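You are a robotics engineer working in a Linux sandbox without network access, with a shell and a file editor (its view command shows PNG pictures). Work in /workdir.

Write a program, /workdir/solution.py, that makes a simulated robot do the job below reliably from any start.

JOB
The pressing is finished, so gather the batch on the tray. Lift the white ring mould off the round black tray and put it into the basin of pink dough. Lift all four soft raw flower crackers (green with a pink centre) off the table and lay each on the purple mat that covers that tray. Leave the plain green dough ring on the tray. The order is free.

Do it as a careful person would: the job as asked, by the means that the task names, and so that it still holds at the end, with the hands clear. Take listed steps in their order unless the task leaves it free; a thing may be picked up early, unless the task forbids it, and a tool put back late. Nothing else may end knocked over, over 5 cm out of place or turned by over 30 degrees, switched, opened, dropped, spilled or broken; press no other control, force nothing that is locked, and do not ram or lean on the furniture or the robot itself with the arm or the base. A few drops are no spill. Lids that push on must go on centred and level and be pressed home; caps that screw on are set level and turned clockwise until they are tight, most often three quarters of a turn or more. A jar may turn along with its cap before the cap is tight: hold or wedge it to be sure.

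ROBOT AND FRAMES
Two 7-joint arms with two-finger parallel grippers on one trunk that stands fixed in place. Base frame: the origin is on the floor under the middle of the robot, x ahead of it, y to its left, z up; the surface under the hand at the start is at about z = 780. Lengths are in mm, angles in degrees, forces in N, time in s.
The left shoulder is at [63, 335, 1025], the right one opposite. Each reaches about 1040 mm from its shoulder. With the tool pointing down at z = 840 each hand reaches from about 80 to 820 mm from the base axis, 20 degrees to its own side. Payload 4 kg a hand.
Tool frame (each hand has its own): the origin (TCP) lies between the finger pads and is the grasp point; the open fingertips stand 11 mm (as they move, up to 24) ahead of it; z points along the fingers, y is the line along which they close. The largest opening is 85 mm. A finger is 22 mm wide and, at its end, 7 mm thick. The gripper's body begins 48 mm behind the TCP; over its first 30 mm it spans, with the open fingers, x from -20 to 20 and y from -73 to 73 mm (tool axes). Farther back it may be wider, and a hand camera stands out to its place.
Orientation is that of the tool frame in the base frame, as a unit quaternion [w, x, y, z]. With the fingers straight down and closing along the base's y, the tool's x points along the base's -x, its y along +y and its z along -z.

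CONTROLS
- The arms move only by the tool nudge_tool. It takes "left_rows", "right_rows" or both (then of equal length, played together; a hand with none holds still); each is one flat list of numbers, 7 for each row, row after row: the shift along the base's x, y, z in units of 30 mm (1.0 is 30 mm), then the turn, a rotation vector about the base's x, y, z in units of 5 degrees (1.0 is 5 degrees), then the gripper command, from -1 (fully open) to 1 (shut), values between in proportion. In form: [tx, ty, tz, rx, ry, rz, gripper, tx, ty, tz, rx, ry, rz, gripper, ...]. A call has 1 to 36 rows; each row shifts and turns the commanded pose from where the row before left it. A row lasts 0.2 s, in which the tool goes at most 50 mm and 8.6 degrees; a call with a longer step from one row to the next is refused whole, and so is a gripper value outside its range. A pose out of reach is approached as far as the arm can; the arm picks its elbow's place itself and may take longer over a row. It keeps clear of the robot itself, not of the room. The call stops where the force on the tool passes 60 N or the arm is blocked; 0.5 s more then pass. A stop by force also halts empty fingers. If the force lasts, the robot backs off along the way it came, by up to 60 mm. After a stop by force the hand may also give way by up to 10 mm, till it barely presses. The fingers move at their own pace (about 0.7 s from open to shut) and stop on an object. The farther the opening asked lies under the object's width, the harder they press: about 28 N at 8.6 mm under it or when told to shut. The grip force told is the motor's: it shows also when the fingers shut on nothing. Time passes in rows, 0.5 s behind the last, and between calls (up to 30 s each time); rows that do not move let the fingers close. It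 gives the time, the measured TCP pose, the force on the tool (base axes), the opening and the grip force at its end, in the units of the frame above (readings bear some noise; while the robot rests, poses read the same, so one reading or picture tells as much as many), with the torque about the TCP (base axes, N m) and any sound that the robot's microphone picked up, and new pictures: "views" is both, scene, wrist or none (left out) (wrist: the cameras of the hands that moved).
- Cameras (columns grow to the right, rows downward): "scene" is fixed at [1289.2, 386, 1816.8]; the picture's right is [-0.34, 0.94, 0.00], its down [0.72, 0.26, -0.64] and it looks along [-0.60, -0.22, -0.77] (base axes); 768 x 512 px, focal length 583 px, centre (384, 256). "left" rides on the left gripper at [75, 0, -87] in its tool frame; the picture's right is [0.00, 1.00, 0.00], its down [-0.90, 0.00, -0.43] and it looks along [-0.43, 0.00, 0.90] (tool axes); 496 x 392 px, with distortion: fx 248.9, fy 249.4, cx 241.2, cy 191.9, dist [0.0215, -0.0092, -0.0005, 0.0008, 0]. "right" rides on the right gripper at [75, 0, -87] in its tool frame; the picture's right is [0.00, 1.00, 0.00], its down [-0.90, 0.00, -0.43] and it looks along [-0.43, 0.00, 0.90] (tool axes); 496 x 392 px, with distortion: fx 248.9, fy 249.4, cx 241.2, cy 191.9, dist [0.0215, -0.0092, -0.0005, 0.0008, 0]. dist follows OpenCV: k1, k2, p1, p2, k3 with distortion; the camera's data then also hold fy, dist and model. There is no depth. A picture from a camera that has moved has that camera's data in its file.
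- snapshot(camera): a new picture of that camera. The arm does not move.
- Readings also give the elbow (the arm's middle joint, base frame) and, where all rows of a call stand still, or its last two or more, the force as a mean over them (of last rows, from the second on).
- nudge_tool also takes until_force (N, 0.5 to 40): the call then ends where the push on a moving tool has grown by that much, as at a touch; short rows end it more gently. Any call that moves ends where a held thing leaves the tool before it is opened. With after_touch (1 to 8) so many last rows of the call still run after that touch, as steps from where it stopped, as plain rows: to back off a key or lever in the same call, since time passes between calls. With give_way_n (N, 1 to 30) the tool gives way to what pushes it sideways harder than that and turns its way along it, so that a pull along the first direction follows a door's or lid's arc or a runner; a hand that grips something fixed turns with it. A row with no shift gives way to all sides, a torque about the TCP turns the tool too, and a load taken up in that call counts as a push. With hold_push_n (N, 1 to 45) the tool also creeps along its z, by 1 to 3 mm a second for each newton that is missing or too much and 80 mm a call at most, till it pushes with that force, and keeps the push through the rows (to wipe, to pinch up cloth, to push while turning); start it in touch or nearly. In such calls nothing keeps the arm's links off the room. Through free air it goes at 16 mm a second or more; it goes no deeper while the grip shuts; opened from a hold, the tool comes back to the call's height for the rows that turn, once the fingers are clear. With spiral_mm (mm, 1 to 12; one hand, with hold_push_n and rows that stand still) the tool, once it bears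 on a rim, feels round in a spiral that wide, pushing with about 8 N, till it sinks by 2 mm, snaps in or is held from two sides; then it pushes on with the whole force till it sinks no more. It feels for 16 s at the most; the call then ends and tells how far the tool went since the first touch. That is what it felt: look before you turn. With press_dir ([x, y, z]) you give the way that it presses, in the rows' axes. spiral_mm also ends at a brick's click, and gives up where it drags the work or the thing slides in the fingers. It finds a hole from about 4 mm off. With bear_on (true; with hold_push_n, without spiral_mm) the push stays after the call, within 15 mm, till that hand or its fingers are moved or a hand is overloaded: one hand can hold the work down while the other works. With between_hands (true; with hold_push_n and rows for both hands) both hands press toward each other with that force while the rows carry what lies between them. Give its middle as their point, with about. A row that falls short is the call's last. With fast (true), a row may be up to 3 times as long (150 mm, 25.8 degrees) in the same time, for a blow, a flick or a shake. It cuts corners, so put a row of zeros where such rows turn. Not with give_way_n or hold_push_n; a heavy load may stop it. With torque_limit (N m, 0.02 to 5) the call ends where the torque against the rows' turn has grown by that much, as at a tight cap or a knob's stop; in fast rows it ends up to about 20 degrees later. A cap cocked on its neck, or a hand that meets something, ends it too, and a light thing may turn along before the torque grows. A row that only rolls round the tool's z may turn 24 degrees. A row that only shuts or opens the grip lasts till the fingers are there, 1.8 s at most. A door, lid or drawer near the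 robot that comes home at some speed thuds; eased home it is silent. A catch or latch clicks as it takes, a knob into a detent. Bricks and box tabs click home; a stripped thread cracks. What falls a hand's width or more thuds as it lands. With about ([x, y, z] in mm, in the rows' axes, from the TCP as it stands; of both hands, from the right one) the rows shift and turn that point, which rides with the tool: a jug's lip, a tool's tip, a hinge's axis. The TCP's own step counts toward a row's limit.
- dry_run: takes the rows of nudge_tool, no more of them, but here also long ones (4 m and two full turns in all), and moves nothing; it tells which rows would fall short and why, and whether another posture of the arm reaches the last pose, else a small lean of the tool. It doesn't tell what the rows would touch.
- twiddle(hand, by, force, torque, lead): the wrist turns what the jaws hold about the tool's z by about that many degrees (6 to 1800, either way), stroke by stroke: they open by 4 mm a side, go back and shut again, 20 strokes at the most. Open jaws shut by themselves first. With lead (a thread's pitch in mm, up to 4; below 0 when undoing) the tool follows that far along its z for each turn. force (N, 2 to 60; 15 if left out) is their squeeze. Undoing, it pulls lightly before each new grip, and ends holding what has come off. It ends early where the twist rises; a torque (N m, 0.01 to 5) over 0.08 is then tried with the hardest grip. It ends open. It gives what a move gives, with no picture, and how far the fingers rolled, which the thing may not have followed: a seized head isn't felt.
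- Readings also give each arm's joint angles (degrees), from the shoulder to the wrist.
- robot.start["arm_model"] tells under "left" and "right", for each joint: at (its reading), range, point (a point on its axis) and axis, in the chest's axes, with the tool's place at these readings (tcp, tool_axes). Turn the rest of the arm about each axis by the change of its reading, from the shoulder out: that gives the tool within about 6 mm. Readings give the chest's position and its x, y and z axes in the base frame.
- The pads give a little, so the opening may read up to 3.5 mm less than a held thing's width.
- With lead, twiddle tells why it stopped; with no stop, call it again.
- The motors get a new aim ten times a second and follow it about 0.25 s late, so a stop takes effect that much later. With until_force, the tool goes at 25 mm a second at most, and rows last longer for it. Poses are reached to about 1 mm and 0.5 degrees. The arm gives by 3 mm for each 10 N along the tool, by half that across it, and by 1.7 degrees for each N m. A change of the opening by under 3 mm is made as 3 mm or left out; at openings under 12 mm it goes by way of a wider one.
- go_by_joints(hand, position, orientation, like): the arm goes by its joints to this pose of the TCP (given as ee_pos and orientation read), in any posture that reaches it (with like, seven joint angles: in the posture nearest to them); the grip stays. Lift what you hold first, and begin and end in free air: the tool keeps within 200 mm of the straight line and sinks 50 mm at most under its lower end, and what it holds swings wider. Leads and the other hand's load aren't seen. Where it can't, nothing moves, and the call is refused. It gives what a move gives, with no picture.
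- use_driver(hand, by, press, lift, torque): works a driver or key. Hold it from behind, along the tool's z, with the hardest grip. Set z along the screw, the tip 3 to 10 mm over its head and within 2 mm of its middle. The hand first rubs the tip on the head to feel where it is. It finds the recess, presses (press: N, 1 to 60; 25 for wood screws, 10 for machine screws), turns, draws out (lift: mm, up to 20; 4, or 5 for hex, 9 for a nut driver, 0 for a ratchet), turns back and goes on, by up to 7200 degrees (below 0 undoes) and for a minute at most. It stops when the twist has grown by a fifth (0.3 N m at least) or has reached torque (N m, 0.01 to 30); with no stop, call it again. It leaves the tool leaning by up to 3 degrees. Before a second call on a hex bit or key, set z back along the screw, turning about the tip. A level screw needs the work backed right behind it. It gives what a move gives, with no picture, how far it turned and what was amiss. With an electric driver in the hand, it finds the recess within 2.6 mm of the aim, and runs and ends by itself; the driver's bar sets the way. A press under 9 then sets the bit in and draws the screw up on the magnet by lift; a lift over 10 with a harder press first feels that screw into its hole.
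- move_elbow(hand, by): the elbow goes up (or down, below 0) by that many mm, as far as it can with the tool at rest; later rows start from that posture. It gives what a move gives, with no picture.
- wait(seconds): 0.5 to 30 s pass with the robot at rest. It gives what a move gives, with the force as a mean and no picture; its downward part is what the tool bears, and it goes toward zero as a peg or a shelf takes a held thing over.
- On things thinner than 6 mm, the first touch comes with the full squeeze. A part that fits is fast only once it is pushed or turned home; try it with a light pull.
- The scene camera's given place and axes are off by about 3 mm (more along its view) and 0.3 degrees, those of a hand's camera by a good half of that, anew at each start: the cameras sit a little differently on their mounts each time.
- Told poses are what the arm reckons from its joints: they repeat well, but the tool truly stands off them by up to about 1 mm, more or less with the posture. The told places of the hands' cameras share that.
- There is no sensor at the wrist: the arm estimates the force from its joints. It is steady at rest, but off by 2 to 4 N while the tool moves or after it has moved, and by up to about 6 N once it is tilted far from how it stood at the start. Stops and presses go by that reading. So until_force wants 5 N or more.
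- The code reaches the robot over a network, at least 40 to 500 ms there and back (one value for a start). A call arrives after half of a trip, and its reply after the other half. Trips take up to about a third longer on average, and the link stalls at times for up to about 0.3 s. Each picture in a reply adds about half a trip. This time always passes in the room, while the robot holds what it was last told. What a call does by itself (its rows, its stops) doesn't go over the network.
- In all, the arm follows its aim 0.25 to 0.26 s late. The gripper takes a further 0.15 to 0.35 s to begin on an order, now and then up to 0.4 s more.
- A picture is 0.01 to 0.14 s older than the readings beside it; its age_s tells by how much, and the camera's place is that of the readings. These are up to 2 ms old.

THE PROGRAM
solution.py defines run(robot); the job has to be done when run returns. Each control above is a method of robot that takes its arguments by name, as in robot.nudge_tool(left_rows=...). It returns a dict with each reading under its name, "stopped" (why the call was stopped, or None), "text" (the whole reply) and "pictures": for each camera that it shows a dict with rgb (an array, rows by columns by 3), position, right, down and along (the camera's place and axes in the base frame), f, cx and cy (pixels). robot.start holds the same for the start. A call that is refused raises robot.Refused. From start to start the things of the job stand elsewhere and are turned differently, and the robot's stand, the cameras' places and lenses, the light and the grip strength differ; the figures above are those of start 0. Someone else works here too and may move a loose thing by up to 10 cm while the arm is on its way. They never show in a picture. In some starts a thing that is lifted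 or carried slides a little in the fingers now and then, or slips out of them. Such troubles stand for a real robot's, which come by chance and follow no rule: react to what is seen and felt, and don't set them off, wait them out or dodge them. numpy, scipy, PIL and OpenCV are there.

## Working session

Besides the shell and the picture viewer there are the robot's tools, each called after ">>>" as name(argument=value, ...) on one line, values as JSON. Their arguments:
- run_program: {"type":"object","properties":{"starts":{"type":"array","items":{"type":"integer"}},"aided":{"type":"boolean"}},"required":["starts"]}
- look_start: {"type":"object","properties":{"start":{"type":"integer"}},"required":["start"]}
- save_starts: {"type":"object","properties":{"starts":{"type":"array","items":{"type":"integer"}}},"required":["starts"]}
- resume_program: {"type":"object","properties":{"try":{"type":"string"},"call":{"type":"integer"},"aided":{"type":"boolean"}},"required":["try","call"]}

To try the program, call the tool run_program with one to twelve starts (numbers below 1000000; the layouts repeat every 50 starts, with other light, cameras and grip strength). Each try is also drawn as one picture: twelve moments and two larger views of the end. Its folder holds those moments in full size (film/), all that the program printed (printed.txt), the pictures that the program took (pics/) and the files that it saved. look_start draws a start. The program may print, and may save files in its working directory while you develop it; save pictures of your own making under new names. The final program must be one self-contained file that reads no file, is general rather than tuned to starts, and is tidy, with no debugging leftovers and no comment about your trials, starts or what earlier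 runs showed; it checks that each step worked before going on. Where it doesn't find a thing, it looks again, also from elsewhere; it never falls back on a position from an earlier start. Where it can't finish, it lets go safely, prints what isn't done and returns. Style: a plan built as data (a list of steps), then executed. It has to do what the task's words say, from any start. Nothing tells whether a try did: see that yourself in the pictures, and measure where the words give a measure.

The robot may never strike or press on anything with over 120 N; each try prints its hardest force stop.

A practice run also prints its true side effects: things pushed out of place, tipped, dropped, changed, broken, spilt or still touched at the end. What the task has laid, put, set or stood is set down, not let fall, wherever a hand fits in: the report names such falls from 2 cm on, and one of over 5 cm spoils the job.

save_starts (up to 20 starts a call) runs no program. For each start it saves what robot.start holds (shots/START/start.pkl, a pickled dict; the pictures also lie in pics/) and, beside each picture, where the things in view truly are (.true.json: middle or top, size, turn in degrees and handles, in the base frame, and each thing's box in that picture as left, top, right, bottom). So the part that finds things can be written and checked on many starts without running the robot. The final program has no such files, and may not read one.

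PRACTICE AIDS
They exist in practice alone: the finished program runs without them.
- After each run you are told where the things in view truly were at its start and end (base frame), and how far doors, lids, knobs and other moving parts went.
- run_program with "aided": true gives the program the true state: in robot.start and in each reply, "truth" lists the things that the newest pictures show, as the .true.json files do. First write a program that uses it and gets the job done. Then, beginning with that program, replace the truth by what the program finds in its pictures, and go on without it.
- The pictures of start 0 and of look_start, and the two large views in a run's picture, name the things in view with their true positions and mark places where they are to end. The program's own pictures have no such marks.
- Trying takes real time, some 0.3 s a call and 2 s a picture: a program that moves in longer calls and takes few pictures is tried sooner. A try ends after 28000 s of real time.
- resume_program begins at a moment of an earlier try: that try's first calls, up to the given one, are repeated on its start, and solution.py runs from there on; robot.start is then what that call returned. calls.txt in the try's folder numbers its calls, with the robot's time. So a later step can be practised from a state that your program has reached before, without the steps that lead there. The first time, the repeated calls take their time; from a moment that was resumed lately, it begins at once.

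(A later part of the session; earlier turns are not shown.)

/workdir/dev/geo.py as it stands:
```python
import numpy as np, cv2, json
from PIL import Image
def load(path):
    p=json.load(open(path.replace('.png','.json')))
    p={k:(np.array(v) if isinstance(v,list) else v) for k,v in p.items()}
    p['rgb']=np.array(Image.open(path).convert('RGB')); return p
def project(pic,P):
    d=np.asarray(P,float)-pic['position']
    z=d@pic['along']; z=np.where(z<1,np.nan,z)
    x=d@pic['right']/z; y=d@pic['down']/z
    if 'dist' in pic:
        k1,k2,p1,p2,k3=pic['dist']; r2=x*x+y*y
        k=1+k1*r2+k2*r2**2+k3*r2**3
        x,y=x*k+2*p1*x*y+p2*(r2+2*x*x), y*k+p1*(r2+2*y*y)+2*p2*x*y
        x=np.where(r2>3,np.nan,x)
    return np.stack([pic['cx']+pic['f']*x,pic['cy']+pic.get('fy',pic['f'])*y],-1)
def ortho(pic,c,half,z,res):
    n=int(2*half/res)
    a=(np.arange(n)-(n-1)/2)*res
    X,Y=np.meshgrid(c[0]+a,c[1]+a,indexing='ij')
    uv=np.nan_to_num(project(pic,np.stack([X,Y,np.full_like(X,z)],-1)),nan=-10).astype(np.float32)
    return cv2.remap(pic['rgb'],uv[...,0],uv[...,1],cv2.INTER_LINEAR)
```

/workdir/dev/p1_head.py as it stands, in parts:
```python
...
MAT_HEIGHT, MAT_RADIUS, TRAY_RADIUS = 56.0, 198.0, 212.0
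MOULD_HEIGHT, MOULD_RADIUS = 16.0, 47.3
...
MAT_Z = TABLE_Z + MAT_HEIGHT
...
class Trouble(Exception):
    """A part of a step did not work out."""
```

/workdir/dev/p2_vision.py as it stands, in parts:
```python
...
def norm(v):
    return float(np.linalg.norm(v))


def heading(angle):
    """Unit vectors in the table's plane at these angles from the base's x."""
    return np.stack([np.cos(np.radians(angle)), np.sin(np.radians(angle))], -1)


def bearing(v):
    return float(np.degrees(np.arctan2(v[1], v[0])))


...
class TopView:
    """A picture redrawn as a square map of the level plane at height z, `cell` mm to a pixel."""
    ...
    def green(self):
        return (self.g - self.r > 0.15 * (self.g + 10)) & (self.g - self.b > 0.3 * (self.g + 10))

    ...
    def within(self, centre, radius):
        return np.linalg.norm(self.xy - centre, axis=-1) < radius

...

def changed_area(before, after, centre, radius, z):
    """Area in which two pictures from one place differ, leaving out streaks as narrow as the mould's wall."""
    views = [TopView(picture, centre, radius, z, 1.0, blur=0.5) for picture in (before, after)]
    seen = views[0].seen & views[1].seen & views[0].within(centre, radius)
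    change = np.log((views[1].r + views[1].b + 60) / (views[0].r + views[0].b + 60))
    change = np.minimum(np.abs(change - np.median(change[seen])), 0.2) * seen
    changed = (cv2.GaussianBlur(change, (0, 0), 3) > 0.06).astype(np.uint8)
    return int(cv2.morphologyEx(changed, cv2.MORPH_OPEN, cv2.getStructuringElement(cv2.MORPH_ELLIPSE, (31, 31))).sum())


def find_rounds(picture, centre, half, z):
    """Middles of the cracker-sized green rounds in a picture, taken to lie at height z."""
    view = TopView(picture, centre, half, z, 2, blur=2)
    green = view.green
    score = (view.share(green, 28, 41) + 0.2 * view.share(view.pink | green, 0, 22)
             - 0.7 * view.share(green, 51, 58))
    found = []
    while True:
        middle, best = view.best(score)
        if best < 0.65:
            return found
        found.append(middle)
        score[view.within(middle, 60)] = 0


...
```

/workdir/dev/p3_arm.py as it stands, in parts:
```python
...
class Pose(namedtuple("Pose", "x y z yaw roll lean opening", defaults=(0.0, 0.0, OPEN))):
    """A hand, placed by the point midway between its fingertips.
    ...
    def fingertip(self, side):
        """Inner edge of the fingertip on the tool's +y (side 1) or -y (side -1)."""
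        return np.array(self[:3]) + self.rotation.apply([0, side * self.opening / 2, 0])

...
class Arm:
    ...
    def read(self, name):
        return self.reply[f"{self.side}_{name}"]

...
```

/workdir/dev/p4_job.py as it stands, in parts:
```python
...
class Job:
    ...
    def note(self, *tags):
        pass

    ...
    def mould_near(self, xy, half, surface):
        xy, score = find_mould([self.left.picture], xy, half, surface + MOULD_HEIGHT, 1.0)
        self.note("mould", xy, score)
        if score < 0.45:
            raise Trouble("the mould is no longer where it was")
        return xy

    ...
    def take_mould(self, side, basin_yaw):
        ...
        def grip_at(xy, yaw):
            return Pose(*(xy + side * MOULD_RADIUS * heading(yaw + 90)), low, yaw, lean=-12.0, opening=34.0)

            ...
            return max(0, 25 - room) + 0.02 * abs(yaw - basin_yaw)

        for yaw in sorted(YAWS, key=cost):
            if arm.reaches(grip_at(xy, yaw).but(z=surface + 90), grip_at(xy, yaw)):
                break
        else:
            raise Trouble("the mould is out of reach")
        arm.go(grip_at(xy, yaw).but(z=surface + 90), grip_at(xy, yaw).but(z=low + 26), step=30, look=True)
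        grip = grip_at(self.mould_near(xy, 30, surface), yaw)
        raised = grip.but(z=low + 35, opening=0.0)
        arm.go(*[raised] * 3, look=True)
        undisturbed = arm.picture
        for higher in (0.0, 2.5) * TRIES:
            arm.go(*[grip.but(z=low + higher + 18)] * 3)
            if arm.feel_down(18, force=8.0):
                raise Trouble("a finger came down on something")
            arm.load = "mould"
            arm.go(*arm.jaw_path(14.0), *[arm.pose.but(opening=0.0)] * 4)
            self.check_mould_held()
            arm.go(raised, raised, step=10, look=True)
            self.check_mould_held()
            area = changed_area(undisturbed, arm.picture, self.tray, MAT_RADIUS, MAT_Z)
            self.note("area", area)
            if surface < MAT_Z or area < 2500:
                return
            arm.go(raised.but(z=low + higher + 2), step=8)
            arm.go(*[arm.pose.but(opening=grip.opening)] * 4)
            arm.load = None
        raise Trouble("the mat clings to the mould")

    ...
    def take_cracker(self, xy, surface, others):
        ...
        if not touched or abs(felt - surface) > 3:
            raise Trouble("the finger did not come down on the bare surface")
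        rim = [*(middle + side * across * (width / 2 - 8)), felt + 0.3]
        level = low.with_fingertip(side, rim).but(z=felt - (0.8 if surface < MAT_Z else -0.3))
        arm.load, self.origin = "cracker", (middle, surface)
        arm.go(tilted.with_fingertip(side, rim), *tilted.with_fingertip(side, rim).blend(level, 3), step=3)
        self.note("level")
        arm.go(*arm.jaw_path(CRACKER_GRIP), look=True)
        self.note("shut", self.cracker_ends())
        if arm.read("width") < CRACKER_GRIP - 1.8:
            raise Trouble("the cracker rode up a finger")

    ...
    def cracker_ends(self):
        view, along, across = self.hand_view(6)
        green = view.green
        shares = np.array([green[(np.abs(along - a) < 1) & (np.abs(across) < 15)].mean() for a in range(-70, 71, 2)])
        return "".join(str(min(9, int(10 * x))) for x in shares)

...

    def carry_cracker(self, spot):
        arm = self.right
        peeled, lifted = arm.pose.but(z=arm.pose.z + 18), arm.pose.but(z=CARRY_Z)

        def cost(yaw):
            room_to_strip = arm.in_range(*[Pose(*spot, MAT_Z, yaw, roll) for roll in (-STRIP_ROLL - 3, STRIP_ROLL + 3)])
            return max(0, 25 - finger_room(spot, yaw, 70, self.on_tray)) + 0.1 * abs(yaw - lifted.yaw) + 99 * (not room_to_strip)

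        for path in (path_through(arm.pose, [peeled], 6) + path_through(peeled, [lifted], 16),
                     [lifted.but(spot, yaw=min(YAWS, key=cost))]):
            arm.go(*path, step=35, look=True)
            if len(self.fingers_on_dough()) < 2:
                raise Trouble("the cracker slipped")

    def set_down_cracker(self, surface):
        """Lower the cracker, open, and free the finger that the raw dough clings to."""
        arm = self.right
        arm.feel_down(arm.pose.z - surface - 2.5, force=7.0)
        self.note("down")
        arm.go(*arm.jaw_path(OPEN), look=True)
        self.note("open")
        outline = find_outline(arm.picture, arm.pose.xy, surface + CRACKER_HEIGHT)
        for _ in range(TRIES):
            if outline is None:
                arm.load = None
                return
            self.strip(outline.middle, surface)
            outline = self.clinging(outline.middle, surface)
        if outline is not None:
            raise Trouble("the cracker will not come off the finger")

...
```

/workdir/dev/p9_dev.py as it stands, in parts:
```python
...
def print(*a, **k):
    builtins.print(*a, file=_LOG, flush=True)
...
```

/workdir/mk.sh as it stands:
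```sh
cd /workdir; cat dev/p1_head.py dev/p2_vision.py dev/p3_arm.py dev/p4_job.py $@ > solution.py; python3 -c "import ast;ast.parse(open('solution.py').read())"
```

>>> run_program(starts=[5,55,105,7,8,10], aided=true)

```text
start 5: the program ran to its end; ended at 48 s after 27 calls; force stops 0; side effects: none; picture: runs/020_start5/film.png
truly, at the start (base frame, mm): ring mould middle [579.0, 37.0, 844.0], turned -111.0 degrees; pink dough basin middle [784.0, 500.0, 863.0], turned -90.0 degrees; raw flower cracker middle [352.0, -285.0, 784.0]; round tray top top [449.0, 58.0, 832.0], turned -90.0 degrees; raw flower cracker middle [361.0, -399.0, 784.0]; raw flower cracker middle [485.0, -256.0, 785.0]; raw flower cracker middle [500.0, -399.0, 784.0]; net mat middle [440.0, 53.0, 836.0], its own corners [[301.0, 193.0, 835.0], [302.0, -85.0, 835.0], [562.0, -100.0, 835.0], [579.0, 191.0, 835.0]], 100% lying open; net mat middle [448.0, 58.0, 834.0], its own corners [[318.0, 207.0, 834.0], [296.0, -74.0, 834.0], [578.0, -92.0, 834.0], [583.0, 204.0, 834.0]], 100% lying open; net mat middle [453.0, 62.0, 833.0], its own corners [[311.0, 208.0, 833.0], [320.0, -94.0, 833.0], [595.0, -84.0, 833.0], [585.0, 216.0, 833.0]], 100% lying open; round footed tray middle [449.0, 58.0, 806.0], turned -90.0 degrees; green dough ring middle [437.0, 192.0, 839.0]
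truly, at the end (base frame, mm): ring mould middle [578.0, 35.0, 845.0], turned -110.0 degrees; pink dough basin middle [784.0, 500.0, 863.0], turned -90.0 degrees; raw flower cracker middle [352.0, -285.0, 784.0]; round tray top top [449.0, 58.0, 832.0], turned -90.0 degrees; raw flower cracker middle [361.0, -399.0, 784.0]; raw flower cracker middle [485.0, -256.0, 785.0]; raw flower cracker middle [500.0, -399.0, 784.0]; net mat middle [454.0, 61.0, 833.0], its own corners [[312.0, 208.0, 833.0], [320.0, -94.0, 833.0], [595.0, -86.0, 833.0], [586.0, 215.0, 833.0]], 100% lying open; net mat middle [449.0, 57.0, 834.0], its own corners [[320.0, 207.0, 834.0], [295.0, -74.0, 834.0], [578.0, -94.0, 834.0], [584.0, 202.0, 834.0]], 100% lying open; net mat middle [442.0, 51.0, 835.0], its own corners [[303.0, 192.0, 835.0], [303.0, -86.0, 835.0], [564.0, -103.0, 835.0], [582.0, 189.0, 835.0]], 100% lying open; round footed tray middle [449.0, 58.0, 806.0], turned -90.0 degrees; green dough ring middle [440.0, 189.0, 839.0]; net mat middle [877.0, 80.0, 782.0], its own corners [[735.0, 226.0, 782.0], [744.0, -76.0, 782.0], [1006.0, -79.0, 781.0], [1010.0, 235.0, 782.0]], 100% lying open; net mat middle [887.0, 50.0, 784.0], its own corners [[734.0, 185.0, 783.0], [752.0, -103.0, 782.0], [1026.0, -98.0, 782.0], [1034.0, 188.0, 785.0]], 100% lying open; net mat middle [869.0, 107.0, 781.0], its own corners [[730.0, 257.0, 781.0], [706.0, -18.0, 781.0], [1033.0, -15.0, 781.0], [1017.0, 244.0, 781.0]], 100% lying open; net mat middle [755.0, -290.0, 781.0], its own corners [[631.0, -125.0, 781.0], [619.0, -442.0, 781.0], [908.0, -426.0, 781.0], [891.0, -138.0, 784.0]], 100% lying open

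start 55: the program ran to its end; ended at 43 s after 21 calls; force stops 0; side effects: none; picture: runs/020_start55/film.png
truly, at the start (base frame, mm): ring mould middle [579.0, 37.0, 844.0], turned -111.0 degrees; pink dough basin middle [784.0, 500.0, 863.0], turned -90.0 degrees; raw flower cracker middle [352.0, -285.0, 784.0]; round tray top top [449.0, 58.0, 832.0], turned -90.0 degrees; raw flower cracker middle [361.0, -399.0, 784.0]; raw flower cracker middle [485.0, -256.0, 785.0]; raw flower cracker middle [500.0, -399.0, 784.0]; net mat middle [440.0, 53.0, 836.0], its own corners [[301.0, 193.0, 835.0], [302.0, -85.0, 835.0], [562.0, -100.0, 835.0], [579.0, 191.0, 835.0]], 100% lying open; net mat middle [448.0, 58.0, 834.0], its own corners [[318.0, 207.0, 834.0], [296.0, -74.0, 834.0], [578.0, -92.0, 834.0], [583.0, 204.0, 834.0]], 100% lying open; net mat middle [453.0, 62.0, 833.0], its own corners [[311.0, 208.0, 833.0], [320.0, -94.0, 833.0], [595.0, -84.0, 833.0], [585.0, 216.0, 833.0]], 100% lying open; round footed tray middle [449.0, 58.0, 806.0], turned -90.0 degrees; green dough ring middle [437.0, 192.0, 839.0]
truly, at the end (base frame, mm): ring mould middle [582.0, 32.0, 845.0], turned -113.0 degrees; pink dough basin middle [784.0, 500.0, 863.0], turned -90.0 degrees; raw flower cracker middle [352.0, -285.0, 784.0]; round tray top top [449.0, 58.0, 832.0], turned -90.0 degrees; raw flower cracker middle [361.0, -399.0, 784.0]; raw flower cracker middle [485.0, -256.0, 785.0]; raw flower cracker middle [500.0, -399.0, 784.0]; net mat middle [454.0, 61.0, 833.0], its own corners [[312.0, 208.0, 833.0], [320.0, -94.0, 833.0], [595.0, -86.0, 833.0], [587.0, 214.0, 833.0]], 100% lying open; net mat middle [449.0, 57.0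, 834.0], its own corners [[320.0, 207.0, 834.0], [296.0, -74.0, 834.0], [578.0, -94.0, 834.0], [584.0, 202.0, 834.0]], 100% lying open; net mat middle [441.0, 51.0, 835.0], its own corners [[303.0, 193.0, 835.0], [301.0, -85.0, 835.0], [562.0, -104.0, 835.0], [582.0, 188.0, 835.0]], 100% lying open; round footed tray middle [449.0, 58.0, 806.0], turned -90.0 degrees; green dough ring middle [440.0, 190.0, 839.0]; net mat middle [877.0, 80.0, 782.0], its own corners [[735.0, 226.0, 782.0], [744.0, -76.0, 782.0], [1006.0, -79.0, 781.0], [1010.0, 235.0, 782.0]], 100% lying open; net mat middle [887.0, 50.0, 784.0], its own corners [[734.0, 185.0, 783.0], [752.0, -103.0, 782.0], [1026.0, -98.0, 782.0], [1034.0, 188.0, 785.0]], 100% lying open; net mat middle [869.0, 107.0, 781.0], its own corners [[730.0, 257.0, 781.0], [706.0, -18.0, 781.0], [1033.0, -15.0, 781.0], [1017.0, 244.0, 781.0]], 100% lying open; net mat middle [755.0, -290.0, 781.0], its own corners [[631.0, -125.0, 781.0], [619.0, -442.0, 781.0], [908.0, -426.0, 781.0], [891.0, -138.0, 784.0]], 100% lying open

start 105: the program ran to its end; ended at 130 s after 59 calls; force stops 0; side effects: none; picture: runs/020_start105/film.png
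truly, at the start (base frame, mm): ring mould middle [579.0, 37.0, 844.0], turned -111.0 degrees; pink dough basin middle [784.0, 500.0, 863.0], turned -90.0 degrees; raw flower cracker middle [352.0, -285.0, 784.0]; round tray top top [449.0, 58.0, 832.0], turned -90.0 degrees; raw flower cracker middle [361.0, -399.0, 784.0]; raw flower cracker middle [485.0, -256.0, 785.0]; raw flower cracker middle [500.0, -399.0, 784.0]; green dough ring middle [437.0, 192.0, 839.0]; net mat middle [440.0, 53.0, 836.0], its own corners [[301.0, 193.0, 835.0], [302.0, -85.0, 835.0], [562.0, -100.0, 835.0], [579.0, 191.0, 835.0]], 100% lying open; net mat middle [448.0, 58.0, 834.0], its own corners [[318.0, 207.0, 834.0], [296.0, -74.0, 834.0], [578.0, -92.0, 834.0], [583.0, 204.0, 834.0]], 100% lying open; net mat middle [453.0, 62.0, 833.0], its own corners [[311.0, 208.0, 833.0], [320.0, -94.0, 833.0], [595.0, -84.0, 833.0], [585.0, 216.0, 833.0]], 100% lying open; round footed tray middle [449.0, 58.0, 806.0], turned -90.0 degrees; pink dough plunger middle [392.0, 459.0, 815.0], turned 16.0 degrees
truly, at the end (base frame, mm): ring mould middle [578.0, 36.0, 845.0], turned -111.0 degrees; pink dough basin middle [784.0, 500.0, 863.0], turned -90.0 degrees; raw flower cracker middle [352.0, -285.0, 784.0]; round tray top top [449.0, 58.0, 832.0], turned -90.0 degrees; raw flower cracker middle [361.0, -399.0, 784.0]; raw flower cracker middle [485.0, -256.0, 785.0]; raw flower cracker middle [500.0, -399.0, 784.0]; net mat middle [453.0, 62.0, 833.0], its own corners [[311.0, 208.0, 833.0], [320.0, -94.0, 833.0], [595.0, -85.0, 833.0], [585.0, 216.0, 833.0]], 100% lying open; net mat middle [448.0, 58.0, 834.0], its own corners [[319.0, 207.0, 834.0], [295.0, -74.0, 834.0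], [578.0, -93.0, 834.0], [583.0, 204.0, 834.0]], 100% lying open; round footed tray middle [449.0, 58.0, 806.0], turned -90.0 degrees; net mat middle [441.0, 52.0, 835.0], its own corners [[302.0, 192.0, 835.0], [303.0, -86.0, 835.0], [563.0, -102.0, 835.0], [581.0, 190.0, 835.0]], 100% lying open; green dough ring middle [438.0, 190.0, 839.0]; net mat middle [877.0, 80.0, 782.0], its own corners [[735.0, 226.0, 782.0], [744.0, -76.0, 782.0], [1006.0, -79.0, 781.0], [1010.0, 235.0, 782.0]], 100% lying open; net mat middle [869.0, 107.0, 781.0], its own corners [[730.0, 257.0, 781.0], [706.0, -18.0, 781.0], [1033.0, -15.0, 781.0], [1017.0, 244.0, 781.0]], 100% lying open; net mat middle [887.0, 50.0, 784.0], its own corners [[734.0, 185.0, 783.0], [752.0, -103.0, 782.0], [1026.0, -98.0, 782.0], [1034.0, 188.0, 785.0]], 100% lying open; net mat middle [755.0, -290.0, 781.0], its own corners [[631.0, -125.0, 781.0], [619.0, -442.0, 781.0], [908.0, -426.0, 781.0], [891.0, -138.0, 784.0]], 100% lying open

start 7: the program ran to its end; ended at 119 s after 59 calls; force stops 0; side effects: none; picture: runs/020_start7/film.png
truly, at the start (base frame, mm): ring mould middle [331.0, 29.0, 842.0], turned 68.0 degrees; pink dough basin middle [734.0, 500.0, 863.0], turned -90.0 degrees; raw flower cracker middle [302.0, -285.0, 784.0]; round tray top top [399.0, 58.0, 832.0], turned -90.0 degrees; raw flower cracker middle [311.0, -399.0, 784.0]; raw flower cracker middle [435.0, -256.0, 785.0]; raw flower cracker middle [450.0, -399.0, 784.0]; net mat middle [390.0, 53.0, 835.0], its own corners [[251.0, 192.0, 835.0], [252.0, -84.0, 835.0], [512.0, -101.0, 835.0], [529.0, 192.0, 835.0]], 100% lying open; net mat middle [398.0, 58.0, 834.0], its own corners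 [[268.0, 207.0, 834.0], [246.0, -74.0, 834.0], [528.0, -92.0, 834.0], [533.0, 204.0, 834.0]], 100% lying open; net mat middle [403.0, 62.0, 833.0], its own corners [[261.0, 208.0, 833.0], [270.0, -94.0, 833.0], [545.0, -84.0, 833.0], [535.0, 216.0, 833.0]], 100% lying open; round footed tray middle [399.0, 58.0, 806.0], turned -90.0 degrees; green dough ring middle [386.0, 192.0, 839.0]
truly, at the end (base frame, mm): ring mould middle [330.0, 28.0, 845.0], turned 71.0 degrees; pink dough basin middle [734.0, 500.0, 863.0], turned -90.0 degrees; raw flower cracker middle [302.0, -285.0, 784.0]; round tray top top [399.0, 58.0, 832.0], turned -90.0 degrees; raw flower cracker middle [311.0, -399.0, 784.0]; raw flower cracker middle [435.0, -256.0, 785.0]; raw flower cracker middle [450.0, -399.0, 784.0]; net mat middle [389.0, 53.0, 835.0], its own corners [[250.0, 193.0, 835.0], [251.0, -85.0, 835.0], [512.0, -101.0, 835.0], [528.0, 192.0, 835.0]], 100% lying open; net mat middle [397.0, 58.0, 834.0], its own corners [[268.0, 207.0, 834.0], [245.0, -74.0, 834.0], [528.0, -92.0, 834.0], [532.0, 204.0, 834.0]], 100% lying open; round footed tray middle [399.0, 58.0, 806.0], turned -90.0 degrees; net mat middle [402.0, 62.0, 833.0], its own corners [[260.0, 208.0, 833.0], [270.0, -94.0, 833.0], [545.0, -84.0, 833.0], [534.0, 216.0, 833.0]], 100% lying open; green dough ring middle [385.0, 191.0, 839.0]; pink dough plunger middle [342.0, 459.0, 815.0], turned 16.0 degrees

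start 8: the program ran to its end; ended at 127 s after 59 calls; force stops 0; side effects: none; picture: runs/020_start8/film.png
truly, at the start (base frame, mm): ring mould middle [378.0, -79.0, 842.0], turned 174.0 degrees; pink dough basin middle [734.0, 450.0, 863.0], turned -90.0 degrees; raw flower cracker middle [302.0, -335.0, 784.0]; round tray top top [399.0, 8.0, 832.0], turned -90.0 degrees; raw flower cracker middle [311.0, -449.0, 784.0]; raw flower cracker middle [435.0, -306.0, 785.0]; raw flower cracker middle [450.0, -449.0, 784.0]; net mat middle [390.0, 3.0, 835.0], its own corners [[250.0, 143.0, 835.0], [252.0, -135.0, 835.0], [512.0, -151.0, 835.0], [529.0, 142.0, 835.0]], 100% lying open; net mat middle [398.0, 8.0, 834.0], its own corners [[268.0, 157.0, 834.0], [246.0, -124.0, 834.0], [528.0, -142.0, 834.0], [533.0, 154.0, 834.0]], 100% lying open; net mat middle [403.0, 12.0, 833.0], its own corners [[261.0, 158.0, 833.0], [270.0, -144.0, 833.0], [545.0, -134.0, 833.0], [535.0, 166.0, 833.0]], 100% lying open; green dough ring middle [386.0, 142.0, 839.0]; round footed tray middle [399.0, 8.0, 806.0], turned -90.0 degrees
truly, at the end (base frame, mm): ring mould middle [380.0, -81.0, 845.0], turned 170.0 degrees; pink dough basin middle [734.0, 450.0, 863.0], turned -90.0 degrees; raw flower cracker middle [302.0, -335.0, 784.0]; round tray top top [399.0, 8.0, 832.0], turned -90.0 degrees; raw flower cracker middle [311.0, -449.0, 784.0]; raw flower cracker middle [435.0, -306.0, 785.0]; raw flower cracker middle [450.0, -449.0, 784.0]; net mat middle [390.0, 2.0, 835.0], its own corners [[250.0, 143.0, 835.0], [251.0, -135.0, 835.0], [511.0, -152.0, 835.0], [529.0, 141.0, 835.0]], 100% lying open; net mat middle [398.0, 7.0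, 834.0], its own corners [[268.0, 157.0, 834.0], [247.0, -124.0, 834.0], [528.0, -143.0, 834.0], [533.0, 154.0, 834.0]], 100% lying open; round footed tray middle [399.0, 8.0, 806.0], turned -90.0 degrees; net mat middle [403.0, 12.0, 833.0], its own corners [[261.0, 158.0, 833.0], [270.0, -144.0, 833.0], [545.0, -134.0, 833.0], [535.0, 166.0, 833.0]], 100% lying open; green dough ring middle [386.0, 141.0, 839.0]; net mat middle [705.0, -340.0, 781.0], its own corners [[581.0, -175.0, 781.0], [569.0, -492.0, 781.0], [858.0, -476.0, 781.0], [841.0, -188.0, 784.0]], 100% lying open

start 10: the program ran to its end; ended at 107 s after 59 calls; force stops 0; side effects: none; picture: runs/020_start10/film.png
truly, at the start (base frame, mm): ring mould middle [437.0, -82.0, 843.0], turned -90.0 degrees; pink dough basin middle [784.0, 400.0, 863.0], turned -90.0 degrees; raw flower cracker middle [352.0, -385.0, 784.0]; round tray top top [449.0, -42.0, 832.0], turned -90.0 degrees; raw flower cracker middle [361.0, -499.0, 784.0]; raw flower cracker middle [485.0, -356.0, 785.0]; raw flower cracker middle [500.0, -499.0, 784.0]; green dough ring middle [436.0, 92.0, 839.0]; net mat middle [440.0, -47.0, 836.0], its own corners [[300.0, 93.0, 835.0], [303.0, -184.0, 835.0], [561.0, -200.0, 835.0], [579.0, 91.0, 835.0]], 100% lying open; net mat middle [448.0, -42.0, 834.0], its own corners [[318.0, 107.0, 834.0], [296.0, -174.0, 834.0], [578.0, -192.0, 834.0], [583.0, 104.0, 834.0]], 100% lying open; net mat middle [453.0, -38.0, 833.0], its own corners [[311.0, 108.0, 833.0], [320.0, -194.0, 833.0], [595.0, -184.0, 833.0], [585.0, 116.0, 833.0]], 100% lying open; round footed tray middle [449.0, -42.0, 806.0], turned -90.0 degrees
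truly, at the end (base frame, mm): ring mould middle [435.0, -84.0, 845.0], turned -88.0 degrees; pink dough basin middle [784.0, 400.0, 863.0], turned -90.0 degrees; raw flower cracker middle [352.0, -385.0, 784.0]; round tray top top [449.0, -42.0, 832.0], turned -90.0 degrees; raw flower cracker middle [361.0, -499.0, 784.0]; raw flower cracker middle [485.0, -356.0, 785.0]; raw flower cracker middle [500.0, -499.0, 784.0]; net mat middle [438.0, -47.0, 835.0], its own corners [[299.0, 93.0, 835.0], [301.0, -185.0, 835.0], [560.0, -201.0, 835.0], [577.0, 91.0, 835.0]], 100% lying open; net mat middle [447.0, -42.0, 834.0], its own corners [[317.0, 107.0, 834.0], [295.0, -175.0, 834.0], [578.0, -192.0, 834.0], [581.0, 104.0, 834.0]], 100% lying open; net mat middle [452.0, -38.0, 833.0], its own corners [[309.0, 108.0, 833.0], [319.0, -194.0, 833.0], [595.0, -184.0, 833.0], [583.0, 117.0, 833.0]], 100% lying open; round footed tray middle [449.0, -42.0, 806.0], turned -90.0 degrees; green dough ring middle [435.0, 92.0, 839.0]; net mat middle [755.0, -390.0, 781.0], its own corners [[631.0, -225.0, 781.0], [619.0, -542.0, 781.0], [908.0, -526.0, 781.0], [891.0, -238.0, 784.0]], 100% lying open; packing strap offcut middle [562.0, 286.0, 780.0], its own corners [[465.0, 269.0, 780.0], [459.0, 252.0, 780.0], [664.0, 305.0, 780.0], [660.0, 319.0, 780.0]], 100% lying open
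```

```bash
cd /workdir && for d in runs/020_*; do echo $d; grep -vE "basin|tray|width|mould\?|  mould " $d/log.txt; done
```

```text
runs/020_start10
  area     t 27 12362 mats [833.0, 834.0, 835.0] | mould [435.0, -84.0, 881.0]
  area     t 38 13847 mats [833.0, 834.0, 835.0] | mould [435.0, -83.0, 878.0]
  area     t 49 15057 mats [833.0, 834.0, 835.0] | mould [435.0, -83.0, 881.0]
  area     t 60 12495 mats [833.0, 834.0, 835.0] | mould [435.0, -83.0, 878.0]
  area     t 71 15591 mats [833.0, 834.0, 835.0] | mould [435.0, -83.0, 882.0]
  area     t 82 14182 mats [833.0, 834.0, 835.0] | mould [435.0, -83.0, 879.0]
  area     t 93 15278 mats [833.0, 834.0, 835.0] | mould [435.0, -83.0, 881.0]
  area     t 103 12862 mats [833.0, 834.0, 835.0] | mould [435.0, -83.0, 878.0]
the mat clings to the mould
runs/020_start105
  area     t 33 16272 mats [833.0, 834.0, 835.0] | mould [579.0, 36.0, 881.0]
  area     t 46 16027 mats [833.0, 834.0, 835.0] | mould [579.0, 36.0, 878.0]
  area     t 59 15401 mats [833.0, 834.0, 835.0] | mould [579.0, 36.0, 882.0]
  area     t 72 14116 mats [833.0, 834.0, 835.0] | mould [578.0, 36.0, 878.0]
  area     t 85 16448 mats [833.0, 834.0, 835.0] | mould [578.0, 36.0, 880.0]
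  area     t 99 16926 mats [833.0, 834.0, 835.0] | mould [579.0, 37.0, 879.0]
  area     t 112 17109 mats [833.0, 834.0, 835.0] | mould [578.0, 36.0, 881.0]
  area     t 125 16907 mats [833.0, 834.0, 835.0] | mould [578.0, 36.0, 878.0]
the mat clings to the mould
runs/020_start5
  area     t 26 26651 mats [833.0, 834.0, 876.0] | mould [579.0, 36.0, 879.0]
  area     t 37 15031 mats [833.0, 834.0, 835.0] | mould [579.0, 35.0, 878.0]
stopped in row 5 (left hand): the held thing left the tool; the commanded pose is now the measured one
runs/020_start55
  area     t 30 17726 mats [833.0, 834.0, 835.0] | mould [581.0, 36.0, 880.0]
stopped in row 5 (left hand): the held thing left the tool; the commanded pose is now the measured one
runs/020_start7
  area     t 29 12497 mats [833.0, 834.0, 835.0] | mould [330.0, 29.0, 880.0]
  area     t 41 11907 mats [833.0, 834.0, 835.0] | mould [330.0, 28.0, 879.0]
  area     t 53 13489 mats [833.0, 834.0, 835.0] | mould [329.0, 28.0, 882.0]
  area     t 66 10896 mats [833.0, 834.0, 835.0] | mould [330.0, 28.0, 878.0]
  area     t 78 13826 mats [833.0, 834.0, 835.0] | mould [330.0, 29.0, 881.0]
  area     t 91 11504 mats [833.0, 834.0, 835.0] | mould [330.0, 28.0, 878.0]
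  area     t 103 12642 mats [833.0, 834.0, 835.0] | mould [330.0, 29.0, 881.0]
  area     t 115 12147 mats [833.0, 834.0, 835.0] | mould [330.0, 28.0, 878.0]
the mat clings to the mould
runs/020_start8
  area     t 32 9585 mats [833.0, 834.0, 835.0] | mould [379.0, -79.0, 878.0]
  area     t 45 7478 mats [833.0, 834.0, 835.0] | mould [379.0, -79.0, 878.0]
  area     t 58 9665 mats [833.0, 834.0, 835.0] | mould [379.0, -79.0, 881.0]
  area     t 71 8808 mats [833.0, 834.0, 835.0] | mould [379.0, -79.0, 878.0]
  area     t 85 7666 mats [833.0, 834.0, 835.0] | mould [379.0, -80.0, 881.0]
  area     t 98 8947 mats [833.0, 834.0, 835.0] | mould [379.0, -80.0, 878.0]
  area     t 110 8935 mats [833.0, 834.0, 835.0] | mould [379.0, -80.0, 881.0]
  area     t 123 7407 mats [833.0, 834.0, 835.0] | mould [379.0, -80.0, 878.0]
the mat clings to the mould
```

```bash
cd /workdir && cat > dev/t_diff.py <<'E'
import sys,glob; sys.path.insert(0,'dev')
from geo import load
import numpy as np, cv2
exec(open('dev/p1_head.py').read()); exec(open('dev/p2_vision.py').read())
from PIL import Image
rows=[]
for run,ks in (('020_start5',(6,7)),('020_start105',(6,)),('020_start7',(6,))):
    fs=sorted(glob.glob(f'runs/{run}/pics/*_left.png'))
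    for k in ks:
        a,b=load(fs[5]),load(fs[k])
        A,B=[cv2.GaussianBlur(p['rgb'].astype(np.float32),(0,0),0.7) for p in (a,b)]
        d=np.log((B[...,0]+B[...,2]+60)/(A[...,0]+A[...,2]+60)); d-=np.median(d)
        rows.append(np.hstack([a['rgb'],b['rgb'],np.dstack([np.clip(128+d*400,0,255)]*3).astype(np.uint8)]))
Image.fromarray(np.vstack(rows)).resize((1340,1411)).save('v/a.png')
E
python3 dev/t_diff.py; tail -5 runs/020_start55/calls.txt; cat runs/020_start55/log.txt
```

```text
17 34.8 s nudge_tool
18 36.3 s nudge_tool
19 38.4 s nudge_tool
20 41.4 s nudge_tool
21 43.1 s nudge_tool
  basin    t 10 52.15 [0.2 0.2 0.2 0.2] [786. 500.] spot [62. 44.] in False | mould [579.0, 37.0, 844.0]
  tray     t 14  [442.  56.] laid 0 on [[8.0, 130.0]] | err [-7. -2.]
  mould?   t 14 [581.5  38. ] 0.84 | mould [579.0, 37.0, 844.0]
  mould    t 18 [579.5  38. ] 1.00 | mould [579.0, 37.0, 844.0]
  mould    t 20 [580.5  37. ] 0.80 | mould [579.0, 37.0, 844.0]
  width    t 29 4.30 | mould [581.0, 36.0, 846.0]
  width    t 30 4.30 | mould [581.0, 36.0, 880.0]
  area     t 30 17726 mats [833.0, 834.0, 835.0] | mould [581.0, 36.0, 880.0]
  width    t 41 4.30 | mould [581.0, 36.0, 846.0]
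stopped in row 5 (left hand): the held thing left the tool; the commanded pose is now the measured one
```

View /workdir/v/a.png

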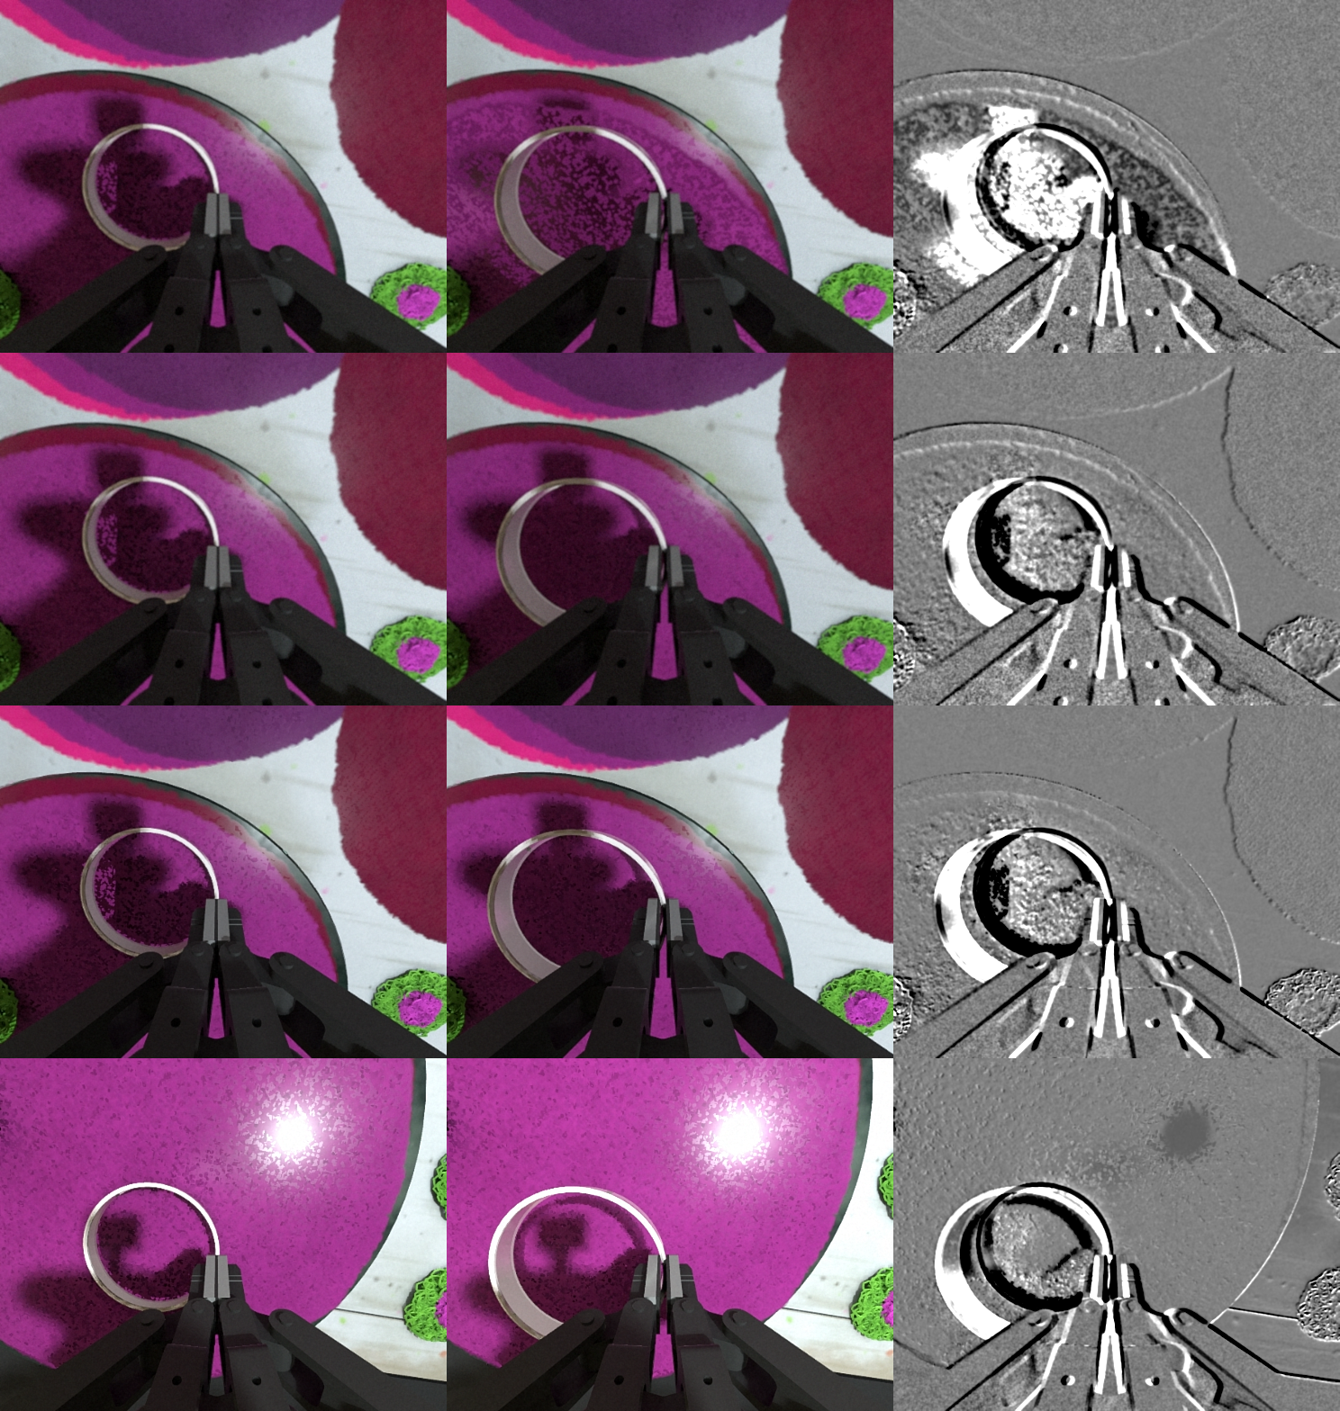

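```bash
cd /workdir && python3 - <<'E'
s=open('dev/p2_vision.py').read()
a=s.index('def changed_area('); b=s.index('def find_rounds(')
s=s[:a]+'''def mat_change(before, after, mould):
    """The part of the bare mat round the mould that differs between two pictures from one place."""
    old, new = [TopView(picture, mould, 150, MAT_Z, 1.0, blur=0.5) for picture in (before, after)]
    bare = ndimage.binary_erosion(ndimage.binary_closing(old.pink & new.pink, iterations=3) & old.seen, iterations=6)
    eye = after["position"]
    for height in (0, 20, 40, 60):
        bare &= np.linalg.norm(old.xy + (eye[:2] - old.xy) * height / (eye[2] - MAT_Z) - mould, axis=-1) > MOULD_RADIUS + 8
    bare &= old.within(mould, 150)
    if not bare.any():
        return 0.0
    change = np.log((new.r + new.b + 60) / (old.r + old.b + 60))
    change = np.minimum(np.abs(change - np.median(change[bare])), 0.2)
    return float(np.mean(cv2.GaussianBlur(change, (0, 0), 3)[bare] > 0.06))


'''+s[b:]
open('dev/p2_vision.py','w').write(s)
E
cat > dev/t_diff.py <<'E'
import sys,glob,re; sys.path.insert(0,'dev')
from geo import load
import numpy as np, cv2
exec(open('dev/p1_head.py').read()); exec(open('dev/p2_vision.py').read())
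for run in sorted(glob.glob('runs/020_*')):
    fs=sorted(glob.glob(f'{run}/pics/*_left.png'))
    m=re.search(r'mould \[([-\d.]+), ([-\d.]+)',open(run+'/log.txt').read()); m=np.array([float(m[1]),float(m[2])])
    print(run,[round(mat_change(load(fs[5]),load(f),m),2) for f in fs[6:]])
E
python3 dev/t_diff.py
```

```text
runs/020_start10 [0.03, 0.03, 0.03, 0.03, 0.03, 0.03, 0.03, 0.03]
runs/020_start105 [0.03, 0.03, 0.03, 0.04, 0.03, 0.05, 0.04, 0.05]
runs/020_start5 [0.42, 0.04, 0.02]
runs/020_start55 [0.05, 0.05]
runs/020_start7 [0.01, 0.0, 0.01, 0.0, 0.0, 0.0, 0.01, 0.01]
runs/020_start8 [0.04, 0.04, 0.04, 0.04, 0.04, 0.04, 0.04, 0.04]
```

```bash
cd /workdir && cat > dev/t_held.py <<'E'
import sys,glob,re; sys.path.insert(0,'dev')
from geo import load
import numpy as np, cv2
for f in ('p1_head','p2_vision','p3_arm'): exec(open(f'dev/{f}.py').read())
from PIL import Image, ImageDraw
def pose_of(p,opening):
    y=p['right']; z=0.9*p['along']-0.43*p['down']; z/=norm(z); x=np.cross(y,z)
    tcp=p['position']-75*x+87*z
    ahead=np.sqrt(57.15**2-(opening/2-5.4)**2)-32.5
    return Pose(*(tcp+ahead*z),bearing(-x[:2]),opening=opening)
def hv(p,h=1):
    pose=pose_of(p,57.5)
    view = TopView(p, pose.xy, 90, pose.z + h, 1.0, blur=1.0)
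    along, across = ((view.xy - pose.xy) @ heading([pose.yaw, pose.yaw + 90]).T).transpose(2, 0, 1)
    return pose,view,along,across
def is57(p):
    g=p['rgb'].max(2)<70
    return g[262:275,310:330].mean()>0.9 and g[262:275,152:172].mean()>0.9 and g[262:275,200:280].mean()<0.9
if __name__=='__main__':
    ims=[]
    for run in sys.argv[1:]:
        for f in sorted(glob.glob(f'runs/{run}/pics/*_right.png')):
            p=load(f); pose,view,along,across=hv(p)
            if abs(pose.z-861)>4: continue
            if (p['rgb'].max(2)<75)[255:270,140:160].mean()<0.6: continue
            g=view.green
            s=[g[(np.abs(along+14)<14)&(np.abs(k*across-23.7)<3.5)].mean() for k in (-1,1)]
            near=g[(np.abs(along+35)<7)&(np.abs(across)<15)].mean()
            im=Image.fromarray(p['rgb'][110:370,110:370]).resize((195,195)); ImageDraw.Draw(im).text((2,2),'%s %s\n%.2f %.2f n%.2f'%(run[-6:],f[-13:-10],*s,near),fill=(255,255,0)); ims.append(np.array(im))
    while len(ims)%8: ims.append(ims[0]*0)
    Image.fromarray(np.vstack([np.hstack(ims[i:i+8]) for i in range(0,len(ims),8)])).save('v/a.png')
E
python3 dev/t_held.py 016_start3 017_start3 017_start4 017_start5 017_start6
```

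```text
(no output)
```

View /workdir/v/a.png

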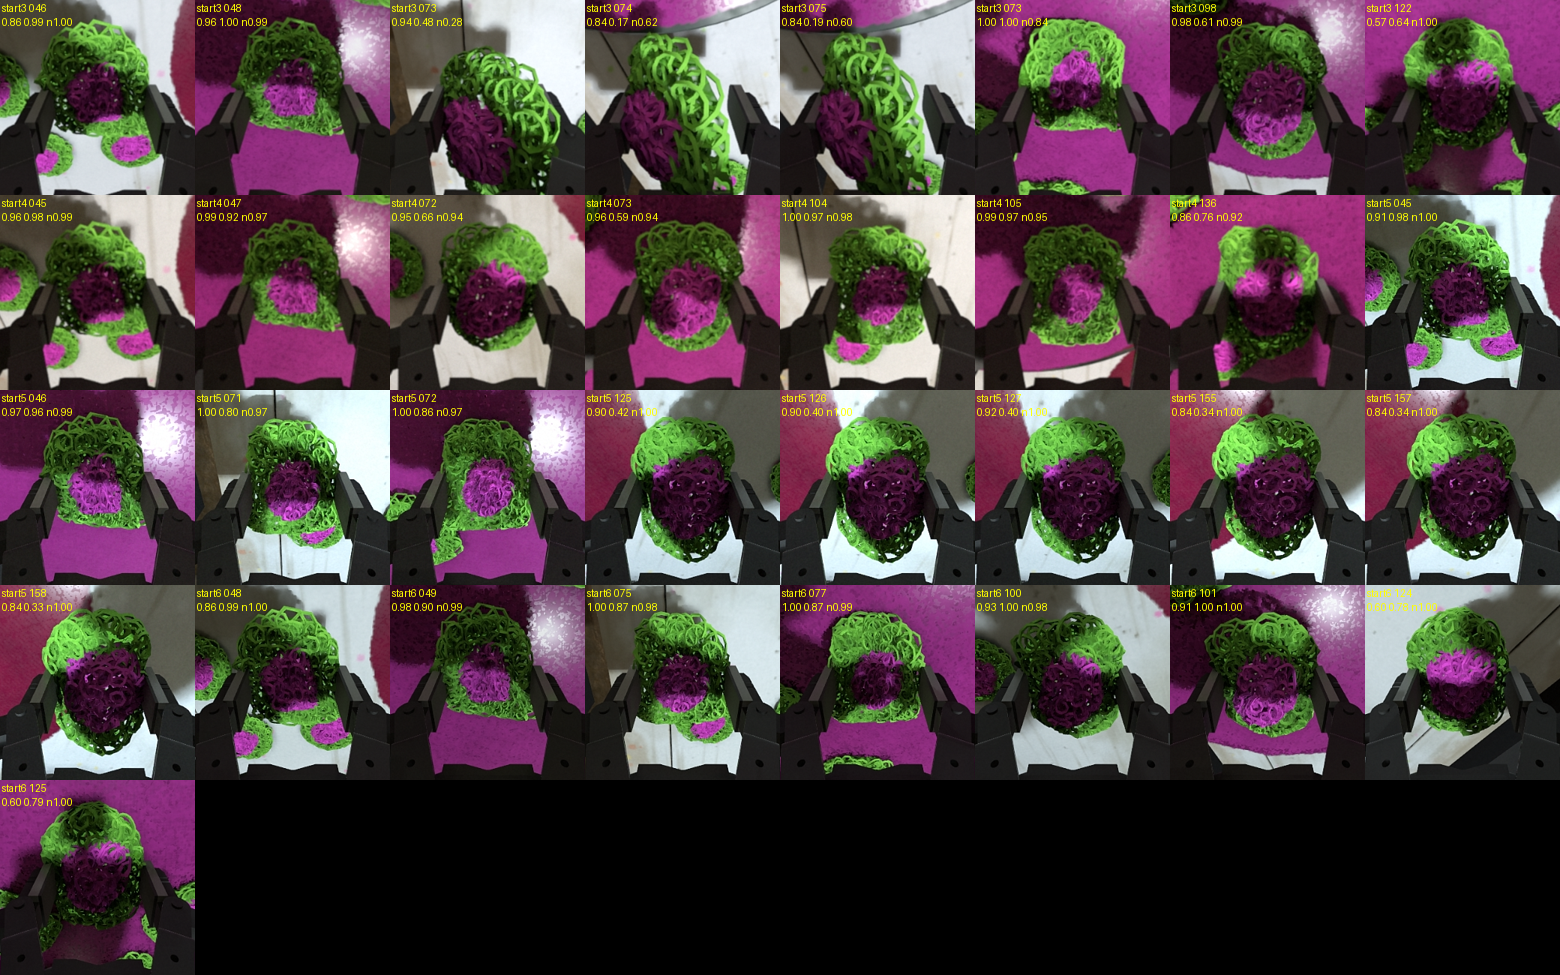

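```bash
cd /workdir && python3 - <<'E'
s=open('dev/p4_job.py').read()
def rep(a,b):
    global s
    assert s.count(a)==1,(s.count(a),a)
    s=s.replace(a,b)
rep('''            area = changed_area(undisturbed, arm.picture, self.tray, MAT_RADIUS, MAT_Z)
            self.note("area", area)
            if surface < MAT_Z or area < 2500:
''','''            self.note("area", mat_change(undisturbed, arm.picture, xy))
            if surface < MAT_Z or mat_change(undisturbed, arm.picture, xy) < 0.13:
''')
rep('''        grip = grip_at(self.mould_near(xy, 30, surface), yaw)
''','''        xy = self.mould_near(xy, 30, surface)
        grip = grip_at(xy, yaw)
''')
a=s.index('        self.note("shut", self.cracker_ends())'); b=s.index('    def carry_cracker')
s=s[:a]+'''        self.check_cracker_held()

    def dough_in_jaws(self):
        """How green the places are where a held cracker shows: at its near end and at either fingertip."""
        pose = self.right.pose
        view = TopView(self.right.picture, pose.xy, 60, pose.z + 1, 1.0, blur=1.0)
        along, across = ((view.xy - pose.xy) @ heading([pose.yaw, pose.yaw + 90]).T).transpose(2, 0, 1)
        end = view.green[(np.abs(along + 34) < 7) & (np.abs(across) < 15)].mean()
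        tips = {side: view.green[(np.abs(along + 18) < 14) & (np.abs(side * across - pose.opening / 2 + 5) < 3.5)].mean()
                for side in (-1, 1)}
        self.note("jaws", end, tips[-1], tips[1])
        return end, tips

    def check_cracker_held(self):
        end, tips = self.dough_in_jaws()
        if end < 0.65 or min(tips.values()) < 0.25:
            raise Trouble("the cracker does not lie flat between the fingers")

    def fingers_on_dough(self):
        return [side for side, share in self.dough_in_jaws()[1].items() if share > 0.5]

'''+s[b:]
rep('''            if len(self.fingers_on_dough()) < 2:
                raise Trouble("the cracker slipped")
''','''            self.check_cracker_held()
''')
rep("surface - 2.5, force=7.0)","surface - 2.5, force=6.0)")
open('dev/p4_job.py','w').write(s)
E
sh mk.sh dev/p9_dev.py; cat > dev/rep.sh <<'E'
# usage: rep.sh run : short report of each start of a run
for d in runs/$1_*; do echo "== $d"; python3 - $d <<'P'
import sys,re
L=open(sys.argv[1]+'/log.txt').read().splitlines()
f=lambda t:[l.split() for l in L if l.startswith('  '+t+' ')]
print(' area',[x[3] for x in f('area')],'end',' '.join(x[3] for x in f('jaws')),'mintip',min([min(x[4:6]) for x in f('jaws')],default=None))
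print(' rel',' '.join(x[x.index('rel')+1] for x in f('jaws') if 'rel' in x),'| raised',' '.join(re.search(r't \d+ (\[.*?\]|None)',l)[1] for l in L if l.startswith('  raised')))
for i,l in enumerate(L):
    if not l.startswith('  '): print(' !',L[i-1][:110],'\n !!',l[:160])
P
cat $d/printed.txt | tail -4; done
E
```

```text
(no output)
```

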